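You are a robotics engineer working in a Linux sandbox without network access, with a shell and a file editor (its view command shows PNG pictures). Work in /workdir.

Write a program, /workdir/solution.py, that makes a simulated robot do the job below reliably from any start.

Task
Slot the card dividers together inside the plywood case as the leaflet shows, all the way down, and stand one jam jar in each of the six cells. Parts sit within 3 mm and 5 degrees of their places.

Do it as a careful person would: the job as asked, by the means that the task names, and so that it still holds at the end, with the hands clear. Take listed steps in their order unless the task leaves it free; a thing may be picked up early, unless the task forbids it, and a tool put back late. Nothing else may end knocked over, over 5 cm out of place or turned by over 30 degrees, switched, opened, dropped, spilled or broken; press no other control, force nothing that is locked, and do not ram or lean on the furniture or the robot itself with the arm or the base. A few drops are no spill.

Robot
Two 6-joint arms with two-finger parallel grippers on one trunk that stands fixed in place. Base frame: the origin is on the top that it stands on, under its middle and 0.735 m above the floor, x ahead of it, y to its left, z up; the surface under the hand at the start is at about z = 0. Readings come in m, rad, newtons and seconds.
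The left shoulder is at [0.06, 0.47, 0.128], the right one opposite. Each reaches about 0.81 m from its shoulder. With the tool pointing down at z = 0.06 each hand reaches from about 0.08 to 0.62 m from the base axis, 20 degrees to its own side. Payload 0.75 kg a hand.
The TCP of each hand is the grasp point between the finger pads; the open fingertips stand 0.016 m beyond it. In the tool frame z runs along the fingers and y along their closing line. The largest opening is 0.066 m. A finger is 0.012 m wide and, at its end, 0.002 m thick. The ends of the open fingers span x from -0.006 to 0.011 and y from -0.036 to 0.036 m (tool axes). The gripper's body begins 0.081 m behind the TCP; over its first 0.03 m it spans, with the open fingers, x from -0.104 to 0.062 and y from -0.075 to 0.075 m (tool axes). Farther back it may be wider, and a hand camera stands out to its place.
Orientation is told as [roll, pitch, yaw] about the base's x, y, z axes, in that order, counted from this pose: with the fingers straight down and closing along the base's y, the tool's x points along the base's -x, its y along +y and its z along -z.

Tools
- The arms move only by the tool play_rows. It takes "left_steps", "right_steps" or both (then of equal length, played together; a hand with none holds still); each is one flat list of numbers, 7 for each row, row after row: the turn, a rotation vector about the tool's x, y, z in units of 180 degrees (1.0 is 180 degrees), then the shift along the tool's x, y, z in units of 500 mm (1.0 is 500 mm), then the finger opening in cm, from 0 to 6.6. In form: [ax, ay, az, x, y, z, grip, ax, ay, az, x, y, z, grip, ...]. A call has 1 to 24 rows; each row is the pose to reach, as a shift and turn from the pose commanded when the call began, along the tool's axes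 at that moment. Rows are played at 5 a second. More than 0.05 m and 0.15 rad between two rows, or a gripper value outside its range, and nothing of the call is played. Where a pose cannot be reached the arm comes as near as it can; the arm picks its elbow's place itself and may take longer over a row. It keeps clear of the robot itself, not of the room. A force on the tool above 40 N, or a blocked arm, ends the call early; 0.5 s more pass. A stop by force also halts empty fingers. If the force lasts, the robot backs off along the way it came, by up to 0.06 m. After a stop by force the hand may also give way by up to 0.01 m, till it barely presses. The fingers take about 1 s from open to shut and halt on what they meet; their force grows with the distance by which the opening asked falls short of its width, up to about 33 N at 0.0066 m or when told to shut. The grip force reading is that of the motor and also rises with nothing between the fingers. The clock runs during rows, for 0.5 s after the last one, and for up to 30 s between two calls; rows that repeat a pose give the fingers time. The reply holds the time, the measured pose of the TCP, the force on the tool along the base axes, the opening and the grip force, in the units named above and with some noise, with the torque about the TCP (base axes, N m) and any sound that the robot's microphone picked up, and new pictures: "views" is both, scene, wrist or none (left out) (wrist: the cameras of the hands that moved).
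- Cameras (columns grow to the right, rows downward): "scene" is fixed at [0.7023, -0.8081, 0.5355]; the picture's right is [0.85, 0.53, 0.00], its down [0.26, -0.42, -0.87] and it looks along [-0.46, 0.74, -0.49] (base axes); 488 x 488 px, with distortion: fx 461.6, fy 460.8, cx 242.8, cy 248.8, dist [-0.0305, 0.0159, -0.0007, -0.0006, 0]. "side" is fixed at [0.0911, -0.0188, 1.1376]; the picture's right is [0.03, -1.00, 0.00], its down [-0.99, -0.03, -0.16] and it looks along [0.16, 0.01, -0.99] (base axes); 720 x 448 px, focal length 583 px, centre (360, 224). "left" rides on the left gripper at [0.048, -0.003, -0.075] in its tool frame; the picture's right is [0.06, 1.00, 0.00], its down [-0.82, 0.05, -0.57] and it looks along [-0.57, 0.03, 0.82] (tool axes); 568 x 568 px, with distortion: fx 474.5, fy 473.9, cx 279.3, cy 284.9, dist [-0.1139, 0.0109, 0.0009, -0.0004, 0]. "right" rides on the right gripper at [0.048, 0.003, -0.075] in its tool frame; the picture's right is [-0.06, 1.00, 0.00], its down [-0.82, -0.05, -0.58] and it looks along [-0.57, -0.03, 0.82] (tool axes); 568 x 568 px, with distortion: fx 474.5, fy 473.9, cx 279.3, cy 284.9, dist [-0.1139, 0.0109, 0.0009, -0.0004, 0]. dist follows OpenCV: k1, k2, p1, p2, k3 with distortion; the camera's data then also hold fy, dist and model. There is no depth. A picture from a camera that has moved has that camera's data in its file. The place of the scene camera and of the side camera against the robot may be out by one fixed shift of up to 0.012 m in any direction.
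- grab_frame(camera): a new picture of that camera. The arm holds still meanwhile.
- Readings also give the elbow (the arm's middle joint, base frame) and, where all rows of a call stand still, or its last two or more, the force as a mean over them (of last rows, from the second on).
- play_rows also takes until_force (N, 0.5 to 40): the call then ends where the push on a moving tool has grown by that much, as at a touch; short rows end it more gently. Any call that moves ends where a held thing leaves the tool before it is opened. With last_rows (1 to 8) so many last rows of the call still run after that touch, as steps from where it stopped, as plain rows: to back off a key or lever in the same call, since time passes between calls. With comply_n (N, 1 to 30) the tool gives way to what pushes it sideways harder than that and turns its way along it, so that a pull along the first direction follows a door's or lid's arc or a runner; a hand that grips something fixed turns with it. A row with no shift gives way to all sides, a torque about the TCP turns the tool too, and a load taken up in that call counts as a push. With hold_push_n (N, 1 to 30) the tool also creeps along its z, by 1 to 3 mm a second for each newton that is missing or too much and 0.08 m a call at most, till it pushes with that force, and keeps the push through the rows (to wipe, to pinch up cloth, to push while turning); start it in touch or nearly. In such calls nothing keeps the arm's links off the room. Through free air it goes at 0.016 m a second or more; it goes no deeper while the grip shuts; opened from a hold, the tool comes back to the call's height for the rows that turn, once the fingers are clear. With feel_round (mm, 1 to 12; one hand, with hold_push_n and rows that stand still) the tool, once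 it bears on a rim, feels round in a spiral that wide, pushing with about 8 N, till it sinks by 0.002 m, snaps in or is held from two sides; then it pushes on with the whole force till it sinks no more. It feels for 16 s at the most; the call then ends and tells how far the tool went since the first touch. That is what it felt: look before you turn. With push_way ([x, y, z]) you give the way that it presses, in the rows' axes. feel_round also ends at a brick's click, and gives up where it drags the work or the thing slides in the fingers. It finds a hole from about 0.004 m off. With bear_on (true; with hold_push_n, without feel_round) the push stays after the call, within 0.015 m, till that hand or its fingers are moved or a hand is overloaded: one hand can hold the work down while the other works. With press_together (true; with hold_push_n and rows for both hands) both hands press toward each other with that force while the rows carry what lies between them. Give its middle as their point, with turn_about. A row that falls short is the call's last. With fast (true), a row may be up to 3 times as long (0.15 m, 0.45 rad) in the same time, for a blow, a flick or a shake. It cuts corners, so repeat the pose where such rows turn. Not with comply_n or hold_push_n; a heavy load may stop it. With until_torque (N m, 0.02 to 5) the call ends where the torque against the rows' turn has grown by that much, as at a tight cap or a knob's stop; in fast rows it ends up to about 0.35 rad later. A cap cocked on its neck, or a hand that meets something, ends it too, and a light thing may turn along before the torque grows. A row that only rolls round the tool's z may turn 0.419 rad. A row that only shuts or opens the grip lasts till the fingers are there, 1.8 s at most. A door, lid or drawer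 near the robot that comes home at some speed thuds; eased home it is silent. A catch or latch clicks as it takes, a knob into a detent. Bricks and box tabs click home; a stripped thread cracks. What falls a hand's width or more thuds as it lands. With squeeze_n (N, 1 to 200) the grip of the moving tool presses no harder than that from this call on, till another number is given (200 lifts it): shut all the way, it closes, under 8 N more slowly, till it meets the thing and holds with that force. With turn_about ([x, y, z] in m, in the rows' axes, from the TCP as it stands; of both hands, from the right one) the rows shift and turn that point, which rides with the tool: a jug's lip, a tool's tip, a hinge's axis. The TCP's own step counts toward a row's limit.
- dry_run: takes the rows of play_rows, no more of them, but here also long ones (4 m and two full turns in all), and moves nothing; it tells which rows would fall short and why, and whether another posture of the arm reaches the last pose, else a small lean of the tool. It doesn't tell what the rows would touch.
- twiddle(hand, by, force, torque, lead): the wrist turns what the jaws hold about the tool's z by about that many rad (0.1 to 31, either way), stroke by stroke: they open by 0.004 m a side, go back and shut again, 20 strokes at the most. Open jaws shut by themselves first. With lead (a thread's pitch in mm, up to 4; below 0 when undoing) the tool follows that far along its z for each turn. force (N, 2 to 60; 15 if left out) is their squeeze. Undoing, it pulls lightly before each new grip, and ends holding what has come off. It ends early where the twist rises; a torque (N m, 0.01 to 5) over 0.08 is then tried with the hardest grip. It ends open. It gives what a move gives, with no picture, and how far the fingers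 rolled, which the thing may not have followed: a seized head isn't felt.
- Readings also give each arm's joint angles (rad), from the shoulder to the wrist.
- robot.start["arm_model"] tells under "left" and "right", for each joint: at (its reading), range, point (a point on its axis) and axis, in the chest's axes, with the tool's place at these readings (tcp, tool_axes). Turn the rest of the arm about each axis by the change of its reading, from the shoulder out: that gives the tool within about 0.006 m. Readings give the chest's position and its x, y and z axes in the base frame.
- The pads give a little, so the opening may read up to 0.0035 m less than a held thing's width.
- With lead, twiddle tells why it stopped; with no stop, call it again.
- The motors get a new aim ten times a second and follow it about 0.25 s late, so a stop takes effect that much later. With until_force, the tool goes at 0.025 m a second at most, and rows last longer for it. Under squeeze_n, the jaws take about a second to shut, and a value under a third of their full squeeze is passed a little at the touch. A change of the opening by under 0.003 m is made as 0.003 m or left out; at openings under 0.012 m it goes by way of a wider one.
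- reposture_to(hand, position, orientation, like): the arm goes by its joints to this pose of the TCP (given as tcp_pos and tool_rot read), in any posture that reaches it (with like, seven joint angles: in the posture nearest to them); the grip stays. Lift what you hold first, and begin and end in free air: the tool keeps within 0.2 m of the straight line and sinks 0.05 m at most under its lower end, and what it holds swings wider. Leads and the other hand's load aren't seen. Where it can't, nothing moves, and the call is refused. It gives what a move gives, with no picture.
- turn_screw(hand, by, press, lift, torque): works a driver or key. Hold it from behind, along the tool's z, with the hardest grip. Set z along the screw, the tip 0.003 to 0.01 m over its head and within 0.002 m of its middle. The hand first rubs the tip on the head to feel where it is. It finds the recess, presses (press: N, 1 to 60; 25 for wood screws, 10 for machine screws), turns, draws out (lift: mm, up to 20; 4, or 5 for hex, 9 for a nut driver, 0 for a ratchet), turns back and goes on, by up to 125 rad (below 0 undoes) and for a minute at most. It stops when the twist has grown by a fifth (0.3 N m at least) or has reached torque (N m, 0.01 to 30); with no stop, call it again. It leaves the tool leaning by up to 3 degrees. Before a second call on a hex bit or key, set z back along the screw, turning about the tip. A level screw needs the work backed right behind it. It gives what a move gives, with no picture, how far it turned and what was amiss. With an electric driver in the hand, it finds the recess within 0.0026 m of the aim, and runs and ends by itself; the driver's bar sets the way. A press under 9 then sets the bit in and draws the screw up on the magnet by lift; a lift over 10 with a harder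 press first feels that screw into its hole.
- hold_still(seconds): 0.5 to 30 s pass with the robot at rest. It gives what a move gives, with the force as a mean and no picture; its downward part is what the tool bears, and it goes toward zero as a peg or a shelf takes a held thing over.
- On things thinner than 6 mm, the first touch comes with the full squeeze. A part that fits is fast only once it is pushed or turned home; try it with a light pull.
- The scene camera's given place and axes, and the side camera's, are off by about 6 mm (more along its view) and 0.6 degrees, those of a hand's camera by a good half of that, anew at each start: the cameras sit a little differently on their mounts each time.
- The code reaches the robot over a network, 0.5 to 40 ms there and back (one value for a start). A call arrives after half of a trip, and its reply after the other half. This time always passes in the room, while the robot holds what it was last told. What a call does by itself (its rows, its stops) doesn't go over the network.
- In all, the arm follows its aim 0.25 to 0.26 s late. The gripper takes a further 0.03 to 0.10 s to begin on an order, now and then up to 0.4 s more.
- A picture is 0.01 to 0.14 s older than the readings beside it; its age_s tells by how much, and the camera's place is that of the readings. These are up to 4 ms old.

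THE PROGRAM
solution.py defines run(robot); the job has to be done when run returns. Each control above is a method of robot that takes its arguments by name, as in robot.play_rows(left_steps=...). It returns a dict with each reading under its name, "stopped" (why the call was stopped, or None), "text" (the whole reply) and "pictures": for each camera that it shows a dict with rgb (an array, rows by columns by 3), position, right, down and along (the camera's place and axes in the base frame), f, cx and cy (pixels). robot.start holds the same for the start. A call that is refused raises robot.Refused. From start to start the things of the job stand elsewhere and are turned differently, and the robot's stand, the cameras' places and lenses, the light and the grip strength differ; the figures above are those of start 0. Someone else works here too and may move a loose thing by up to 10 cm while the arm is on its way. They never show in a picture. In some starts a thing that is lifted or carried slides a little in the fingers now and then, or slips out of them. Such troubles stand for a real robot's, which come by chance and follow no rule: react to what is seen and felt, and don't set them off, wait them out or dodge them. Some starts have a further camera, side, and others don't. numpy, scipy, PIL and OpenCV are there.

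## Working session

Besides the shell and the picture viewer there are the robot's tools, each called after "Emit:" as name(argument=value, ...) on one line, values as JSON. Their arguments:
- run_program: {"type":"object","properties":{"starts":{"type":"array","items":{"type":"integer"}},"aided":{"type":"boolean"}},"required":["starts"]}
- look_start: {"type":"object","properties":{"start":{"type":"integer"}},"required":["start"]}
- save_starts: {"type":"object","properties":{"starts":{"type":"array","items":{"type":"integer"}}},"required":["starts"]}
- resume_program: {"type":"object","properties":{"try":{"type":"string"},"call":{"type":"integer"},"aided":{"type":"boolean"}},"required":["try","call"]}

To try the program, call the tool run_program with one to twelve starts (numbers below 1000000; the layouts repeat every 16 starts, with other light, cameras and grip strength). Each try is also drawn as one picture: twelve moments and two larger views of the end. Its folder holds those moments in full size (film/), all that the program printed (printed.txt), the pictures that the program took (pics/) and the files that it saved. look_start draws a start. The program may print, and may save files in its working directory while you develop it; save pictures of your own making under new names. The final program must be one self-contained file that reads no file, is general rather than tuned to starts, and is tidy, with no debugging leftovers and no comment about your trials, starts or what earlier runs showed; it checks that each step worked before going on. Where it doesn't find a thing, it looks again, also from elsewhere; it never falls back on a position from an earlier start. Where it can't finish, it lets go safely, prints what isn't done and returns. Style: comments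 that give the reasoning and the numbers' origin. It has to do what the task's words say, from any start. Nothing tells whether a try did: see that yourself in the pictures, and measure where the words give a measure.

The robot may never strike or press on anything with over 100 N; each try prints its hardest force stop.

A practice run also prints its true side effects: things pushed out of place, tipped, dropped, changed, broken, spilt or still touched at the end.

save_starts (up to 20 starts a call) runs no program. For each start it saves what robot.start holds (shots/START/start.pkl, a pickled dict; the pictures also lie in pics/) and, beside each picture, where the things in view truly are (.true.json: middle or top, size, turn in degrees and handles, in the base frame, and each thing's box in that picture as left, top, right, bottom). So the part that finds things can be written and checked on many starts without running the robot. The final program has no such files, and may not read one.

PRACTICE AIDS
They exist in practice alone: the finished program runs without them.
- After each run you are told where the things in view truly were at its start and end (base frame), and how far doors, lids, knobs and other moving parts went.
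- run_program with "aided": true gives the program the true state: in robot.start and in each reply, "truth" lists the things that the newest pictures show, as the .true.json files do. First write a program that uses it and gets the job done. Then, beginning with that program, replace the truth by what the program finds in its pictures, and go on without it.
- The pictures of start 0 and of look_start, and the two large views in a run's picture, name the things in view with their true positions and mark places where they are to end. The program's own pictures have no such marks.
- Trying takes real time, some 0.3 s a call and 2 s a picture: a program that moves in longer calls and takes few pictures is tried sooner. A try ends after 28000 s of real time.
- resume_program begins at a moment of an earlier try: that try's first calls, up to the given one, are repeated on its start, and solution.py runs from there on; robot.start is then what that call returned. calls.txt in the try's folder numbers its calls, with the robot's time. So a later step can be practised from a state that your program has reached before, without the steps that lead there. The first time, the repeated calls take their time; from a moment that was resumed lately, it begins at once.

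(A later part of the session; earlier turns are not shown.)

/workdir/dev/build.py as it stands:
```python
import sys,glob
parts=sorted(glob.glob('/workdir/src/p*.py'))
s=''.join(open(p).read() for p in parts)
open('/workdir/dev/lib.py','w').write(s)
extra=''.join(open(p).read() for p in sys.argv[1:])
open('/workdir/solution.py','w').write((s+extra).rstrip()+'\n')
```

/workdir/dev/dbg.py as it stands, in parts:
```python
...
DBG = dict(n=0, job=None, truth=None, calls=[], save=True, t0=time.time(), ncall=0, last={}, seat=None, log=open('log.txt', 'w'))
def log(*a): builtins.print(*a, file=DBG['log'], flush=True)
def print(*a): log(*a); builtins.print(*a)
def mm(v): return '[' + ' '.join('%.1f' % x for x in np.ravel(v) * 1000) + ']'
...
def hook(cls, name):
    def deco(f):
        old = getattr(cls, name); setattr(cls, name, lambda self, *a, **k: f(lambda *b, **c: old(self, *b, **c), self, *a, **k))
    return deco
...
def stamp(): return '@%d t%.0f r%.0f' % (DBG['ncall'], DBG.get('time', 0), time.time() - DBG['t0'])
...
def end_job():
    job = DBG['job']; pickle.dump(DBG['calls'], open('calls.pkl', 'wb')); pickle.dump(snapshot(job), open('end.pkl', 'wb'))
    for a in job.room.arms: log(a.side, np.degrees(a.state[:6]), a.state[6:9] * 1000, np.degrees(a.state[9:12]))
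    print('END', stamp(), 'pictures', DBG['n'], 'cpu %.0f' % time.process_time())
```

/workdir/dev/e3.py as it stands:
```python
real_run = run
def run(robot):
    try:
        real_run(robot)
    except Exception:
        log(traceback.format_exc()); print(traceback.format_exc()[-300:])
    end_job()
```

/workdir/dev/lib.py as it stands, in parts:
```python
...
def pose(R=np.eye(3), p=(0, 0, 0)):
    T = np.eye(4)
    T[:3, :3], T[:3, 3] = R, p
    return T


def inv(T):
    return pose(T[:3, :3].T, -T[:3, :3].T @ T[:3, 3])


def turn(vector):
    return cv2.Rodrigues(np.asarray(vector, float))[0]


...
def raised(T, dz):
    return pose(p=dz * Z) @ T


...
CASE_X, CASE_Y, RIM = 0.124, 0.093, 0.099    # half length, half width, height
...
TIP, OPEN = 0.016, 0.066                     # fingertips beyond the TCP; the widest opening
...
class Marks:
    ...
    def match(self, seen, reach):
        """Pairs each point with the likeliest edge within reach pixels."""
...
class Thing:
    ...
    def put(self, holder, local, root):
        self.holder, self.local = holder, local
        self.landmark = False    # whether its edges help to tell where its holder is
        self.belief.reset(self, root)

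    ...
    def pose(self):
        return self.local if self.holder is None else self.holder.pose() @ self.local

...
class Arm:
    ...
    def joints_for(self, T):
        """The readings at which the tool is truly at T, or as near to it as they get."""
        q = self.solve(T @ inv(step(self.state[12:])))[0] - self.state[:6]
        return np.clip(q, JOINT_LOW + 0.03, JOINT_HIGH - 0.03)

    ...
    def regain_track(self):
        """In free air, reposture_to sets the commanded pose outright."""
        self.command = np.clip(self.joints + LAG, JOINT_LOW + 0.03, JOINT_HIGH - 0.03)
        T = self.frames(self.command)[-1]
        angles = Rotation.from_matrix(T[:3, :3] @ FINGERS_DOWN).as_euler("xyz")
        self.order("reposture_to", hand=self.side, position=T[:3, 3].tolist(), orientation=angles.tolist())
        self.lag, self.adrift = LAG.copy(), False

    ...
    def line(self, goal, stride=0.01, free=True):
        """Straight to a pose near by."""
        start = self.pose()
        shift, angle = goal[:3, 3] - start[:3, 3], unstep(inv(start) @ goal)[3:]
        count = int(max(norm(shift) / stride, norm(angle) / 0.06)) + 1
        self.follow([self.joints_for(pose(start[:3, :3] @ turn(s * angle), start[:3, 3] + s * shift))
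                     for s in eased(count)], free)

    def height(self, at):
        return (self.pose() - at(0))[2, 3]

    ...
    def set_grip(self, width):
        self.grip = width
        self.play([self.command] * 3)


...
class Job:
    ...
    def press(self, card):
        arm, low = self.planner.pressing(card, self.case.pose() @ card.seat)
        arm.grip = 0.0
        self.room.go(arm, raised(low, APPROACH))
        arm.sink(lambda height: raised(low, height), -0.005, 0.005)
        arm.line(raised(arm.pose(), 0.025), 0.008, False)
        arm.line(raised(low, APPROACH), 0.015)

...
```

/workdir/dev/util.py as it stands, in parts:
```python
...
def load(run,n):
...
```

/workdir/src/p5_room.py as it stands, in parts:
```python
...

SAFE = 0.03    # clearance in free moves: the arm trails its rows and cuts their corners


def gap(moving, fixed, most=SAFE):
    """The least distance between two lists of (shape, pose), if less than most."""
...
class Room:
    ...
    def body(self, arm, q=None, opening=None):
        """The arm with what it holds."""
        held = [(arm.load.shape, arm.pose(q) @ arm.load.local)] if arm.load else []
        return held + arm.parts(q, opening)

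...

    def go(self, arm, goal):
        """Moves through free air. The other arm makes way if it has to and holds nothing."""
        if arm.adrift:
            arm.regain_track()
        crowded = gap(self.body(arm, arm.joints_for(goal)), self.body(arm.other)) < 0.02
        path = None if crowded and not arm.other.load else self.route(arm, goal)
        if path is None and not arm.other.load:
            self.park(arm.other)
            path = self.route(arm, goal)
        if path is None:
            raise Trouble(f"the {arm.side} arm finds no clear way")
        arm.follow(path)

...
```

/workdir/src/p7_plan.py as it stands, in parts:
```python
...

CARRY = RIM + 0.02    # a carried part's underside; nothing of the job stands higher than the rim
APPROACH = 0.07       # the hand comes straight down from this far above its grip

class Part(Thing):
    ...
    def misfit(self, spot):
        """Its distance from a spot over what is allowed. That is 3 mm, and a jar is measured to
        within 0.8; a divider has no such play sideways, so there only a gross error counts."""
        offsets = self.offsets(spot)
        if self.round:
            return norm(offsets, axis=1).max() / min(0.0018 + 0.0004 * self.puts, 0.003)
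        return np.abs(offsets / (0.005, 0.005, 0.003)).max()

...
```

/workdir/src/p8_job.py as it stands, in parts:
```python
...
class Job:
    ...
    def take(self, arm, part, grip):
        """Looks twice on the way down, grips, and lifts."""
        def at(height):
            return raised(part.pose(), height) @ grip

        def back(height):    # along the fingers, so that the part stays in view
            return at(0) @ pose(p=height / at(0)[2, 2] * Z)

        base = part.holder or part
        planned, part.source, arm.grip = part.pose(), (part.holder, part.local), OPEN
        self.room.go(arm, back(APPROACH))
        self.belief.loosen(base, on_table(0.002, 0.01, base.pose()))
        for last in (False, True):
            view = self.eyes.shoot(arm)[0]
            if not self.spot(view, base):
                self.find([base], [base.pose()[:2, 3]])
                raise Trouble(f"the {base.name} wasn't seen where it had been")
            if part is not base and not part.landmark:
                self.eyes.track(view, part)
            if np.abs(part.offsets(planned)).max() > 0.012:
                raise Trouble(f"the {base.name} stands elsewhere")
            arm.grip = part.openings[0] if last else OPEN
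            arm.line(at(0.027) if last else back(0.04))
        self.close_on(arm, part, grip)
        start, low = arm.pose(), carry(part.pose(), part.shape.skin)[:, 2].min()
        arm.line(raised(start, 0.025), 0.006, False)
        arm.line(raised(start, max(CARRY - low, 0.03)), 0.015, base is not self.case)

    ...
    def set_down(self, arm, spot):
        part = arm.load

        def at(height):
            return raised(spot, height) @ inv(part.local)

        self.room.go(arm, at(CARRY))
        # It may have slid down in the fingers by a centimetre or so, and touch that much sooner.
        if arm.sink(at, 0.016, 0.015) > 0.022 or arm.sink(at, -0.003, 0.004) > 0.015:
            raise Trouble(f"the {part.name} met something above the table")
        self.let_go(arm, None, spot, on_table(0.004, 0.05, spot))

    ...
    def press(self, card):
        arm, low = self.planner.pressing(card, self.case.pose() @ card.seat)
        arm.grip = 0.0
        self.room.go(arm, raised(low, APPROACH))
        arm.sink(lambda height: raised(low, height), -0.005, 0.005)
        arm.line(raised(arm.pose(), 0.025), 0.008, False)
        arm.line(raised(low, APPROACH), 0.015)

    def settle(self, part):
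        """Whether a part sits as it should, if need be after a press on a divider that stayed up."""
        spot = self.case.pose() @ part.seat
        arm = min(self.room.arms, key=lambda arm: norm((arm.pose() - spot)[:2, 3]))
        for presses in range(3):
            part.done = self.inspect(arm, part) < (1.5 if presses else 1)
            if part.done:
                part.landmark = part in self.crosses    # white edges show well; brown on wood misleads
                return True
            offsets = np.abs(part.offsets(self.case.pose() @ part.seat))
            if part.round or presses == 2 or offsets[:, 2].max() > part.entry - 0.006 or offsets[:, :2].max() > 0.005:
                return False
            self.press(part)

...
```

```bash
cd /workdir; python3 - <<'E'
def sub(p,old,new):
    p='src/'+p; s=open(p).read(); assert s.count(old)==1,(p,old,s.count(old)); open(p,'w').write(s.replace(old,new))
sub('p5_room.py','''    def go(self, arm, goal):
        """Moves through free air. The other arm makes way if it has to and holds nothing."""
        if arm.adrift:
            arm.regain_track()
        crowded = gap(self.body(arm, arm.joints_for(goal)), self.body(arm.other)) < 0.02
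''','''    def shaft(self, arm, part, spot, grip):
        """The space that an arm and a part pass through between a spot and the carrying height."""
        spots = [raised(spot, dz) for dz in np.linspace(0, CARRY, 4)]
        return [piece for T in spots for piece in [(part.shape, T)] + arm.parts(arm.joints_for(T @ grip), OPEN)]

    def go(self, arm, goal, then=()):
        """Moves through free air. The other arm, if it holds nothing, makes way for that and for the
        space that is needed then."""
        if arm.adrift:
            arm.regain_track()
        there, other = self.body(arm, arm.joints_for(goal)), self.body(arm.other)
        crowded = gap(there, other) < 0.02 or bool(then) and gap(then, other, 2 * SAFE) < 2 * SAFE
''')
sub('p5_room.py','''SAFE = 0.03    # clearance in free moves: the arm trails its rows and cuts their corners
''','''SAFE = 0.03           # clearance in free moves: the arm trails its rows and cuts their corners
CARRY = RIM + 0.02    # a carried part's underside; nothing of the job stands higher than the rim
''')
sub('p7_plan.py','''CARRY = RIM + 0.02    # a carried part's underside; nothing of the job stands higher than the rim
APPROACH = 0.07       # the''','''APPROACH = 0.07    # the''')
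sub('p8_job.py','''        self.room.go(arm, back(APPROACH))
''','''        self.room.go(arm, back(APPROACH), self.room.shaft(arm, part, planned, grip))
''')
sub('p8_job.py','''        self.room.go(arm, at(CARRY))
''','''        self.room.go(arm, at(CARRY), self.room.shaft(arm, part, spot, inv(part.local)))
''')
sub('p8_job.py','''        self.room.go(arm, raised(low, APPROACH))
''','''        self.room.go(arm, raised(low, APPROACH), arm.parts(arm.joints_for(low)))
''')
sub('p8_job.py','''            if part.done:
                part.landmark = part in self.crosses    # white edges show well; brown on wood misleads
                return True
''','''            if part.done:
                if not part.round:    # guides and slots hold it nearer to its seat than a picture tells
                    part.put(self.case, part.seat, np.zeros((6, 6)))
                    part.landmark = part in self.crosses    # white edges show well; brown on wood misleads
                return True
''')
E
python3 dev/build.py dev/dbg.py dev/e3.py; cd dev; cat > t43.py <<'E'
from util import *
job,v=load('013_start55',194); r=job.room; jar=r.things[12]
grip=inv(jar.pose())@r.left.pose()@pose(p=0.09*Z)
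print(gap(r.shaft(r.left,jar,jar.pose(),grip),r.body(r.right),.06), gap(r.body(r.left),r.body(r.right),.06))
E
python3 t43.py; grep -n "moved in the fingers" -B12 ../runs/013_start64/log.txt ../runs/013_start58/log.txt | cut -d- -f3- | cut -c1-170
```

```text
-0.016866812466998372 0.045916317989985064
    c531 [1.5 0.1 37.1] [1.5 -0.0 37.4] behind 1.4 F [5.0, 2.8, 3.3]
    c532 [1.6 0.4 32.2] [1.6 -0.1 32.7] behind 0.2 F [5.3, 5.1, 1.2]
    c533 [1.2 -0.7 27.8] [1.2 -0.6 28.3] behind -0.7 F [-3.0, -2.4, 0.5]
    c534 [0.4 0.2 27.0] [0.4 0.1 27.0] behind 1.5 F [2.1, 0.6, 3.0]
    c535 [0.5 0.3 21.9] [0.5 0.2 21.9] behind -0.1 F [1.1, 0.5, 4.0]
  v117 truth-belief in tool [3.3 1.2 6.9] {'size': [0.164, 0.003, 0.066], 'yaw': 165.0, 'tilt': 2, 'foot_top_z': [0.021, 0.094]}
  v118 truth-belief in tool [3.3 1.2 6.9] {'size': [0.164, 0.003, 0.066], 'yaw': 165.0, 'tilt': 2, 'foot_top_z': [0.021, 0.094]}
  v117 l track case#0: True n 372 q 0.85 s 0 [0.1 0.0 0.3 -0.1 -0.2 -0.2]
  v117 l track cross#9: True n 80 q 0.71 s 5 [-0.1 1.1 -1.8 -5.1 -8.2 -9.8]
  v118 r track case#0: True n 210 q 0.75 s 1 [0.6 0.1 -0.0 -0.0 -0.9 -0.9]
  v118 r track cross#9: True n 111 q 0.63 s 3 [0.9 -0.8 -1.2 -5.6 -5.6 1.2]
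  glance [1.2 0.8 -4.6 1.1 -0.7 -2.0]
../runs/013_start64/log.txt:448:Trying again: the cross divider has moved in the fingers.

  glance [0.2 -0.1 0.3 0.2 -0.1 -0.0]
    c409 [-0.7 0.1 89.3] [-0.7 0.2 88.9] behind -0.6 F [2.0, -17.7, 2.6]
    c410 [0.6 -0.4 85.4] [0.5 -1.1 85.4] behind -0.3 F [2.3, -18.5, 2.2]
    c411 [0.9 -0.3 83.0] [0.9 -0.3 83.2] behind 1.3 F [0.3, 5.3, 0.4]
    c412 [0.7 0.1 80.2] [0.7 0.3 80.1] behind 2.1 F [0.1, -8.2, 1.6]
  v92 truth-belief in tool [4.7 3.1 0.8] {'size': [0.164, 0.003, 0.066], 'yaw': 1.0, 'tilt': 2, 'foot_top_z': [0.083, 0.155]}
  v93 truth-belief in tool [4.7 3.1 0.8] {'size': [0.164, 0.003, 0.066], 'yaw': 1.0, 'tilt': 2, 'foot_top_z': [0.083, 0.155]}
  v92 r track case#0: True n 283 q 0.95 s 0 [-0.1 -0.0 -0.0 -0.2 0.0 0.8]
  v92 r track cross#6: True n 143 q 0.81 s 7 [1.6 0.7 -1.9 5.7 -31.9 -6.2]
  v93 l track case#0: True n 186 q 0.86 s 0 [-0.1 0.3 0.1 0.5 -0.0 -0.3]
  v93 l track cross#6: True n 107 q 0.81 s 2 [-0.1 -0.6 -0.2 -9.2 0.1 3.4]
  glance [1.7 0.3 -4.6 1.6 -0.2 0.7]
../runs/013_start58/log.txt:342:Trying again: the cross divider has moved in the fingers.
```

```bash
cd /workdir; cat > dev/e7.py <<'E'
# full job; each divider is pressed once, and one jar is let go just after its lift
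@hook(Job, 'settle')
def _(old, self, part):
    ok = old(part)
    if ok and not part.round and not hasattr(part, 'pressed'):
        part.pressed = True; self.press(part); ok = old(part)
    return ok
@hook(Job, 'insert')
def _(old, self, arm, *a):
    DBG['jars'] = DBG.get('jars', 0) + arm.load.round
    if arm.load.round and DBG['jars'] == 2:
        print('DROP', mm(arm.load.pose()[:3, 3]), stamp()); arm.line(arm.pose() @ pose(turn(.12 * X))); arm.set_grip(OPEN)
    return old(arm, *a)
real_run = run
def run(robot):
    try:
        real_run(robot)
    except Exception:
        log(traceback.format_exc()); print(traceback.format_exc()[-300:])
    end_job()
E
python3 dev/build.py dev/dbg.py dev/e7.py
```

```text
(no output)
```

Emit:
run_program(starts=[61,55,66,69], aided=true)

```text
start 61: the program ran to its end; ended at 1993 s after 1247 calls; force stops 0; side effects: none; picture: runs/014_start61/film.png
truly, at the start (base frame, m): plywood jar case middle [0.346, -0.013, 0.05], turned -90.0 degrees; long divider middle [0.322, 0.235, 0.041], turned 3.0 degrees; long divider middle [0.323, 0.199, 0.041], turned 3.0 degrees; long divider middle [0.325, 0.163, 0.041], turned 3.0 degrees; cross divider middle [0.277, 0.416, 0.041], turned -22.0 degrees; cross divider middle [0.264, 0.382, 0.041], turned -22.0 degrees; cross divider middle [0.25, 0.349, 0.041], turned -22.0 degrees; cross divider middle [0.237, 0.315, 0.041], turned -22.0 degrees; plum jam jar middle [0.159, -0.297, 0.044], turned 10.0 degrees; plum jam jar middle [0.269, -0.246, 0.044], turned -166.0 degrees; plum jam jar middle [0.405, -0.2, 0.044], turned -99.0 degrees; plum jam jar middle [0.378, -0.42, 0.044], turned 134.0 degrees; plum jam jar middle [0.499, -0.095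, 0.044], turned -81.0 degrees; plum jam jar middle [0.523, -0.297, 0.044], turned -163.0 degrees; narrow divider stand middle [0.323, 0.199, 0.012], turned -87.0 degrees; wide divider stand middle [0.257, 0.366, 0.012], turned -112.0 degrees
truly, at the end (base frame, m): plywood jar case middle [0.346, -0.013, 0.05], turned -90.0 degrees; long divider middle [0.346, -0.013, 0.042], turned -90.0 degrees; long divider middle [0.408, -0.014, 0.042], turned -90.0 degrees; long divider middle [0.284, -0.012, 0.042], turned -90.0 degrees; cross divider middle [0.347, 0.08, 0.042], turned 0.0 degrees; cross divider middle [0.346, 0.018, 0.042], turned -1.0 degrees; cross divider middle [0.345, -0.106, 0.042], turned -1.0 degrees; cross divider middle [0.346, -0.045, 0.042], turned -1.0 degrees; plum jam jar middle [0.315, -0.074, 0.053], turned -92.0 degrees; plum jam jar middle [0.314, -0.013, 0.053], turned -176.0 degrees; plum jam jar middle [0.377, -0.015, 0.053], turned -89.0 degrees; plum jam jar middle [0.316, 0.05, 0.053], turned 175.0 degrees; plum jam jar middle [0.377, -0.077, 0.053], turned -70.0 degrees; plum jam jar middle [0.376, 0.046, 0.053], turned -123.0 degrees; wide divider stand middle [0.257, 0.365, 0.012], turned -112.0 degrees; narrow divider stand middle [0.323, 0.199, 0.012], turned -87.0 degrees
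PRESS long#5 @198 t350 r295
PRESS long#4 @278 t469 r413
PRESS long#3 @355 t579 r538
PRESS cross#9 @453 t750 r717
PRESS cross#7 @542 t888 r864
PRESS cross#8 @647 t1078 r1081
PRESS cross#6 @731 t1207 r1223
SEEN jar#14 [62.0 -31.0] w0 views 2 0.95 [-1.9 0.7] @834 t1370 r1400
DROP [164.5 -297.4 118.7] @850 t1399 r1428
Trying again: the jar has left the right hand.
Trying again: the jar wasn't seen where it had been.
SET right jar#13  [138.9 -261.0] +11/-0.70/31 @1145 t1829 r1911
SEEN jar#14 [62.0 -31.0] w0 views 2 0.87 [-1.6 1.1] @1231 t1965 r2051
All dividers and jars were seen in their places.
END @1247 t1993 r2081 pictures 234 cpu 196

start 55: the program ran to its end; ended at 1932 s after 1192 calls; force stops 0; side effects: none; picture: runs/014_start55/film.png
truly, at the start (base frame, m): plywood jar case middle [0.327, 0.109, 0.05], turned -95.0 degrees; long divider middle [0.292, 0.371, 0.041], turned 11.0 degrees; long divider middle [0.299, 0.336, 0.041], turned 11.0 degrees; long divider middle [0.306, 0.3, 0.041], turned 11.0 degrees; cross divider middle [0.338, 0.561, 0.041], turned 28.0 degrees; cross divider middle [0.355, 0.529, 0.041], turned 28.0 degrees; cross divider middle [0.372, 0.497, 0.041], turned 28.0 degrees; cross divider middle [0.389, 0.466, 0.041], turned 28.0 degrees; plum jam jar middle [0.04, 0.097, 0.044], turned -55.0 degrees; plum jam jar middle [0.082, -0.226, 0.044], turned 44.0 degrees; plum jam jar middle [0.257, -0.08, 0.044], turned -43.0 degrees; plum jam jar middle [0.353, -0.102, 0.044], turned 78.0 degrees; plum jam jar middle [0.316, -0.218, 0.044], turned -32.0 degrees; plum jam jar middle [0.314, -0.327, 0.044], turned 154.0 degrees; narrow divider stand middle [0.299, 0.336, 0.012], turned -79.0 degrees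; leaflet middle [0.565, 0.013, 0.133], turned -88.0 degrees
truly, at the end (base frame, m): plywood jar case middle [0.327, 0.109, 0.05], turned -95.0 degrees; long divider middle [0.327, 0.108, 0.042], turned -95.0 degrees; long divider middle [0.389, 0.103, 0.042], turned -95.0 degrees; long divider middle [0.265, 0.114, 0.042], turned -95.0 degrees; cross divider middle [0.324, 0.077, 0.042], turned -5.0 degrees; cross divider middle [0.33, 0.139, 0.042], turned -5.0 degrees; cross divider middle [0.319, 0.015, 0.042], turned -5.0 degrees; cross divider middle [0.335, 0.201, 0.042], turned -5.0 degrees; plum jam jar middle [0.363, 0.168, 0.053], turned -120.0 degrees; plum jam jar middle [0.358, 0.107, 0.053], turned 33.0 degrees; plum jam jar middle [0.297, 0.111, 0.053], turned -104.0 degrees; plum jam jar middle [0.301, 0.173, 0.053], turned 123.0 degrees; plum jam jar middle [0.291, 0.049, 0.053], turned -28.0 degrees; plum jam jar middle [0.352, 0.045, 0.053], turned -171.0 degrees; wide divider stand middle [0.363, 0.514, 0.012], turned -62.0 degrees; narrow divider stand middle [0.299, 0.337, 0.012], turned -80.0 degrees
PRESS long#5 @170 t305 r263
PRESS long#4 @251 t427 r377
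PRESS long#3 @335 t561 r514
PRESS cross#9 @428 t716 r673
PRESS cross#8 @519 t858 r833
PRESS cross#7 @598 t983 r963
PRESS cross#6 @677 t1103 r1088
DROP [258.9 -78.2 118.1] @791 t1296 r1287
Trying again: the jar has left the left hand.
SET right jar#11  [125.0 -12.0] +10/-0.70/31 @939 t1530 r1551
All dividers and jars were seen in their places.
END @1192 t1932 r1990 pictures 214 cpu 164

start 66: the program ran to its end; ended at 2152 s after 1279 calls; force stops 0; side effects: none; picture: runs/014_start66/film.png
truly, at the start (base frame, m): plywood jar case middle [0.372, -0.056, 0.05], turned -169.0 degrees; long divider middle [0.274, 0.199, 0.041], turned -1.0 degrees; long divider middle [0.273, 0.163, 0.041], turned -1.0 degrees; long divider middle [0.272, 0.127, 0.041], turned -1.0 degrees; cross divider middle [0.386, 0.432, 0.041], turned -38.0 degrees; cross divider middle [0.363, 0.403, 0.041], turned -38.0 degrees; cross divider middle [0.341, 0.375, 0.041], turned -38.0 degrees; cross divider middle [0.319, 0.346, 0.041], turned -38.0 degrees; plum jam jar middle [0.251, -0.406, 0.044], turned 80.0 degrees; plum jam jar middle [0.171, -0.05, 0.044], turned 152.0 degrees; plum jam jar middle [0.288, -0.281, 0.044], turned 38.0 degrees; plum jam jar middle [0.437, -0.245, 0.044], turned -4.0 degrees; plum jam jar middle [0.057, -0.115, 0.044], turned -103.0 degrees; plum jam jar middle [0.394, -0.388, 0.044], turned -30.0 degrees; wide divider stand middle [0.352, 0.389, 0.012], turned -128.0 degrees; narrow divider stand middle [0.273, 0.163, 0.012], turned -91.0 degrees
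truly, at the end (base frame, m): plywood jar case middle [0.372, -0.056, 0.05], turned -169.0 degrees; long divider middle [0.361, 0.005, 0.042], turned 11.0 degrees; long divider middle [0.383, -0.117, 0.042], turned 11.0 degrees; long divider middle [0.372, -0.056, 0.042], turned 11.0 degrees; cross divider middle [0.464, -0.038, 0.042], turned -79.0 degrees; cross divider middle [0.281, -0.073, 0.042], turned -79.0 degrees; cross divider middle [0.403, -0.05, 0.042], turned -79.0 degrees; cross divider middle [0.342, -0.062, 0.042], turned -79.0 degrees; plum jam jar middle [0.317, -0.099, 0.053], turned 25.0 degrees; plum jam jar middle [0.366, -0.026, 0.053], turned 133.0 degrees; plum jam jar middle [0.426, -0.014, 0.053], turned 50.0 degrees; plum jam jar middle [0.44, -0.075, 0.053], turned 18.0 degrees; plum jam jar middle [0.378, -0.087, 0.053], turned -122.0 degrees; plum jam jar middle [0.306, -0.036, 0.053], turned 11.0 degrees; wide divider stand middle [0.352, 0.389, 0.012], turned -128.0 degrees; narrow divider stand middle [0.273, 0.163, 0.012], turned -91.0 degrees
PRESS long#3 @212 t388 r355
PRESS long#4 @318 t582 r573
PRESS long#5 @403 t714 r709
PRESS cross#9 @503 t885 r889
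SEEN cross#8 [31.0 0.0] w1 views 1 0.45 [-0.4 -0.4 1.4 -0.4 -0.2 0.1] @601 t1048 r1087
PRESS cross#8 @601 t1048 r1087
PRESS cross#7 @685 t1192 r1255
PRESS cross#6 @776 t1342 r1429
DROP [240.4 -407.7 118.6] @892 t1537 r1629
Trying again: the jar has left the right hand.
SET right jar#14  [104.1 -177.4] +10/-0.70/32 @1165 t1952 r2080
SEEN jar#10 [62.0 -31.0] w0 views 2 0.87 [1.8 -0.7] @1259 t2104 r2240
All dividers and jars were seen in their places.
END @1279 t2152 r2280 pictures 243 cpu 204

start 69: the program ran to its end; ended at 1992 s after 1232 calls; force stops 0; side effects: none; picture: runs/014_start69/film.png
truly, at the start (base frame, m): plywood jar case middle [0.385, -0.016, 0.05], turned 176.0 degrees; long divider middle [0.424, 0.235, 0.041], turned -3.0 degrees; long divider middle [0.422, 0.2, 0.041], turned -3.0 degrees; long divider middle [0.42, 0.164, 0.041], turned -3.0 degrees; cross divider middle [0.46, 0.414, 0.041], turned 1.0 degrees; cross divider middle [0.461, 0.378, 0.041], turned 1.0 degrees; cross divider middle [0.462, 0.342, 0.041], turned 1.0 degrees; cross divider middle [0.462, 0.306, 0.041], turned 1.0 degrees; plum jam jar middle [0.2, -0.078, 0.044], turned -13.0 degrees; plum jam jar middle [0.353, -0.355, 0.044], turned -12.0 degrees; plum jam jar middle [0.086, -0.16, 0.044], turned 156.0 degrees; plum jam jar middle [0.476, -0.187, 0.044], turned -52.0 degrees; plum jam jar middle [0.523, -0.291, 0.044], turned -170.0 degrees; plum jam jar middle [0.406, -0.448, 0.044], turned -106.0 degrees; narrow divider stand middle [0.422, 0.2, 0.012], turned -93.0 degrees; leaflet middle [0.664, 0.032, 0.133], turned -93.0 degrees
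truly, at the end (base frame, m): plywood jar case middle [0.385, -0.016, 0.05], turned 176.0 degrees; long divider middle [0.386, -0.016, 0.042], turned -4.0 degrees; long divider middle [0.39, 0.046, 0.042], turned -4.0 degrees; long divider middle [0.381, -0.078, 0.042], turned 176.0 degrees; cross divider middle [0.416, -0.018, 0.042], turned -94.0 degrees; cross divider middle [0.355, -0.014, 0.042], turned -94.0 degrees; cross divider middle [0.293, -0.01, 0.042], turned -94.0 degrees; cross divider middle [0.478, -0.022, 0.042], turned 86.0 degrees; plum jam jar middle [0.449, 0.01, 0.053], turned 13.0 degrees; plum jam jar middle [0.322, -0.043, 0.053], turned -62.0 degrees; plum jam jar middle [0.382, -0.048, 0.053], turned 113.0 degrees; plum jam jar middle [0.325, 0.019, 0.053], turned -36.0 degrees; plum jam jar middle [0.388, 0.015, 0.053], turned -143.0 degrees; plum jam jar middle [0.445, -0.051, 0.053], turned -60.0 degrees; wide divider stand middle [0.461, 0.361, 0.012], turned -89.0 degrees; narrow divider stand middle [0.422, 0.199, 0.012], turned -93.0 degrees
PRESS long#3 @172 t290 r254
PRESS long#4 @256 t419 r385
PRESS long#5 @359 t603 r582
PRESS cross#9 @457 t767 r765
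PRESS cross#8 @546 t907 r909
PRESS cross#6 @652 t1086 r1108
PRESS cross#7 @730 t1208 r1238
Trying again: the jar wasn't seen where it had been.
DROP [348.4 -358.3 116.1] @848 t1404 r1435
Trying again: the jar has left the right hand.
SET right jar#12  [331.8 -380.5] +11/-0.70/31 @1130 t1823 r1905
All dividers and jars were seen in their places.
END @1232 t1992 r2076 pictures 232 cpu 184
```

```bash
cd /workdir; python3 dev/t31.py 014 | grep "dividers\|start\|rms"; grep -h -A7 "^PRESS" runs/014_start61/log.txt | grep "PRESS\|    p" | head -24 | cut -c1-110; grep -h "    p " runs/014*/log.txt | sed 's/.*, //;s/]//' | sort -n | tail -3
```

```text
start55
   dividers 7/7 seats worst 0.9 mm 0.0 deg; jars 6/6 cells: 0.5 1.2 0.9 0.5 0.5 1.1
start61
   dividers 7/7 seats worst 1.0 mm 0.6 deg; jars 6/6 cells: 1.0 1.0 1.7 1.0 1.7 3.1
start66
   dividers 7/7 seats worst 0.8 mm 0.2 deg; jars 6/6 cells: 1.0 0.6 1.2 1.2 0.6 1.2
start69
   dividers 7/7 seats worst 0.7 mm 0.2 deg; jars 6/6 cells: 0.8 0.7 1.6 0.6 0.6 0.1
rms [0.45 0.4 ] mean [ 0.23 -0.12] first [0.43 0.39] later [0.48 0.41]
PRESS long#5 @198 t350 r295
    p [141.5] behind 0.2 F [4.5, -6.3, 3.1]
    p [134.4] behind -2.1 F [5.6, -7.1, 2.4]
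    p [130.2] behind -1.6 F [4.1, -7.4, 2.5]
    p [128.9] behind 1.9 F [4.1, -6.1, 2.7]
    p [122.6] behind 0.4 F [0.7, 0.5, -0.8]
    p [117.4] behind -0.0 F [2.0, -5.0, 1.8]
    p [112.2] behind -0.4 F [2.3, -3.4, 2.8]
PRESS long#4 @278 t469 r413
    p [142.8] behind 1.4 F [5.1, -6.7, 3.0]
    p [138.9] behind 2.3 F [3.8, -5.1, 2.8]
    p [134.6] behind 2.8 F [4.4, -5.8, 2.9]
    p [122.7] behind -4.3 F [1.1, -1.2, -1.1]
    p [122.7] behind 0.5 F [5.2, -7.2, 2.9]
    p [117.9] behind 0.4 F [5.2, -7.4, 2.0]
    p [113.6] behind 1.0 F [4.4, -5.8, 2.8]
PRESS long#3 @355 t579 r538
    p [140.7] behind -1.1 F [1.4, -2.5, 2.9]
    p [136.6] behind -0.3 F [0.2, 0.5, 1.7]
    p [133.2] behind 1.1 F [2.1, -5.6, 3.6]
    p [125.6] behind -1.7 F [3.4, -6.2, 2.4]
    p [122.4] behind -0.0 F [-0.2, -1.2, 2.9]
    p [118.1] behind 0.5 F [0.2, -0.5, 2.2]
    p [112.5] behind -0.3 F [3.3, -5.9, 2.2]
15.9
15.9
18.4
```

```bash
cd /workdir; python3 - <<'E'
import re,glob,numpy as np
first=[];fin=[]
for d in sorted(glob.glob('runs/01[034]*')):
    new=False
    for l in open(d+'/log.txt'):
        if l.startswith('INSERT') and 'jar' in l: new=True
        m=re.match(r'SEEN jar#(\d+) \[(.*?)\] w\d views (\d) (\S+) \[(.*?)\]',l)
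        if m:
            (first if new else fin).append(np.hypot(*map(float,m[5].split()))); new=False
for a in first,fin:
    a=np.array(a); print(len(a),[(t,round((a>t).mean(),2)) for t in (1,1.3,1.5,1.7,1.9,2.2,2.5)])
E
grep -n "SEEN jar#14" -B22 runs/014_start61/log.txt | head -24 | cut -c1-150
```

```text
147 [(1, np.float64(0.53)), (1.3, np.float64(0.35)), (1.5, np.float64(0.25)), (1.7, np.float64(0.18)), (1.9, np.float64(0.16)), (2.2, np.float64(0.06)), (2.5, np.float64(0.01))]
129 [(1, np.float64(0.53)), (1.3, np.float64(0.37)), (1.5, np.float64(0.33)), (1.7, np.float64(0.22)), (1.9, np.float64(0.16)), (2.2, np.float64(0.06)), (2.5, np.float64(0.02))]
690-    c812 [1.1 -0.1 54.4] [0.9 -0.2 54.4] behind 0.4 F [1.5, 3.7, 0.9]
691-    c813 [-0.4 -2.4 42.3] [-0.3 -1.8 42.3] behind -4.4 F [2.7, 2.4, -1.1]
692-    c814 [1.1 -0.7 41.5] [0.7 -0.8 41.5] behind 2.4 F [4.6, 5.4, 0.5]
693-    c815 [0.5 1.1 31.3] [0.4 1.3 31.3] behind -0.0 F [1.0, -0.1, -0.3]
694-    c816 [1.3 -0.9 24.2] [1.0 -0.7 24.2] behind 0.6 F [3.7, 5.5, -0.1]
695-    c817 [-0.3 0.4 16.1] [-0.6 0.6 16.1] behind 0.0 F [4.1, 5.3, -0.4]
696-  v151 truth-belief in tool [3.5 -0.5 -1.6] {'size': [0.054, 0.053, 0.088], 'yaw': -122.0, 'tilt': 1, 'foot_top_z': [0.025, 0.114]}
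697-  v152 truth-belief in tool [3.5 -0.5 -1.6] {'size': [0.054, 0.053, 0.088], 'yaw': -122.0, 'tilt': 1, 'foot_top_z': [0.025, 0.114]}
698-  v151 l track case#0: True n 333 q 0.78 s 1 [-0.1 0.3 0.3 1.0 -0.3 -2.6]
699-  v151 l track jar#14: True n 20 q 0.83 s 0 [0.4 0.2 -0.3 0.3 -0.1 0.1]
700-  v152 r track case#0: True n 217 q 0.95 s 4 [0.7 0.5 -0.1 -1.2 -1.3 3.7]
701-  v152 r track jar#14: True n 76 q 0.85 s 0 [0.1 -0.3 0.1 -1.7 -2.7 -0.8]
702-  glance [0.5 0.0 -0.2 0.2 0.1 -0.2]
703-    c821 [-0.3 -0.4 11.3] [-0.2 -0.1 11.3] behind -0.8 F [-1.2, -0.6, -0.2]
704-    c822 [-0.4 0.6 9.7] [-0.3 0.5 9.7] behind 0.9 F [2.6, 4.1, -0.3]
705-    c823 [0.3 0.4 8.9] [0.2 0.2 8.9] behind 3.3 F [3.1, 5.1, 0.6]
706-    c824 [0.1 -0.8 1.2] [-0.0 -1.0 1.2] behind -1.1 F [0.5, 1.0, 0.2]
707-    c825 [-0.5 -0.7 -1.0] [-0.3 -0.8 -1.0] behind -0.0 F [-1.4, -1.7, 2.5]
708-  v153 r track case#0: True n 327 q 0.83 s 0 [-0.7 0.2 -0.1 0.2 0.1 1.5]
709-  v153 r hunt jar#14: True n 54 q 0.91 s 1 [-1.9 0.7 -0.1 0.0 0.3 -0.0] (3) [377.9 49.2 9.2]
710-  v154 r track case#0: True n 1010 q 0.81 s 2 [-0.1 1.5 -0.0 3.7 2.0 0.7]
711-  v154 r track jar#14: True n 74 q 0.91 s 0 [-0.1 0.1 0.0 -0.1 -0.0 0.0]
712:SEEN jar#14 [62.0 -31.0] w0 views 2 0.95 [-1.9 0.7] @834 t1370 r1400
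--
```

```bash
cd /workdir; sed -i 's/min(0.0018 + 0.0004 \* self.puts, 0.003)/min(0.0017 + 0.0003 * self.puts, 0.003)/' src/p7_plan.py; python3 dev/build.py; awk 'length>120{print FILENAME": "FNR": "$0}' src/*.py; python3 - <<'E'
import ast,re
src=open('/workdir/solution.py').read(); t=ast.parse(src)
names=[n.name for n in ast.walk(t) if isinstance(n,(ast.FunctionDef,ast.ClassDef))]
names+=[x.id for n in t.body if isinstance(n,ast.Assign) for tg in n.targets for x in ast.walk(tg) if isinstance(x,ast.Name)]
print('unused:',[n for n in set(names) if len(re.findall(r'\b'+n+r'\b',src))<2])
print('nodoc:',[n.name for n in ast.walk(t) if isinstance(n,(ast.FunctionDef,ast.ClassDef)) and not ast.get_docstring(n) and n.end_lineno-n.lineno>7 and n.name!='__init__'])
for f in ast.walk(t):
    if isinstance(f,ast.FunctionDef):
        st={x.id for x in ast.walk(f) if isinstance(x,ast.Name) and isinstance(x.ctx,ast.Store)}|{a.arg for a in f.args.args}
        ld={x.id for x in ast.walk(f) if isinstance(x,ast.Name) and isinstance(x.ctx,ast.Load)}
        if st-ld-{'_','self'}: print(f.name,st-ld)
print(len(src.split('\n')),len(src))
E
grep -n -i "start\b\|trial\|run \|runs\|debug\|test" solution.py | grep "#\|\"\"\"" 
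```

```text
src/p1_shapes.py: 151:         shape.loft([[(x, y, z if slots_up else top - z) for x, z in outline] for y in (-CARD_T / 2, CARD_T / 2)], colour)
src/p1_shapes.py: 193:                 np.r_[block((-0.029, 0.029), (0.003, 0.027), (-0.047,)), block((-0.022, 0.022), (0.006, 0.027), (-0.075,))]]
src/p7_plan.py: 179:         for arm, x, yaw, lean in itertools.product(self.room.arms, (0, 0.5, 1), (1, 2, 3, 5, 6, 7), np.arange(5) * 0.14):
unused: ['__len__', 'wrap', 'run']
nodoc: ['case_shape', 'Planner', 'Job', 'run', 'drum', 'finish', 'fuse', 'view', 'survey', 'close_on', 'hand_over', 'set_down', 'let_go', 'work']
1780 93032
662:# From robot.start["arm_model"]. The joints here: waist, shoulder, elbow, forearm roll, wrist, roll.
678:    """Fractions of a way, with a soft start and end so that the arm doesn't ring."""
1043:        # A fit that is only partly right is taken up again, and so is a fresh start near the guess.
1157:    drop the greatest at which they guide it well enough to let go."""
1427:        # The first fits start from far off and may be partly wrong, so they only give a start for the next.
```

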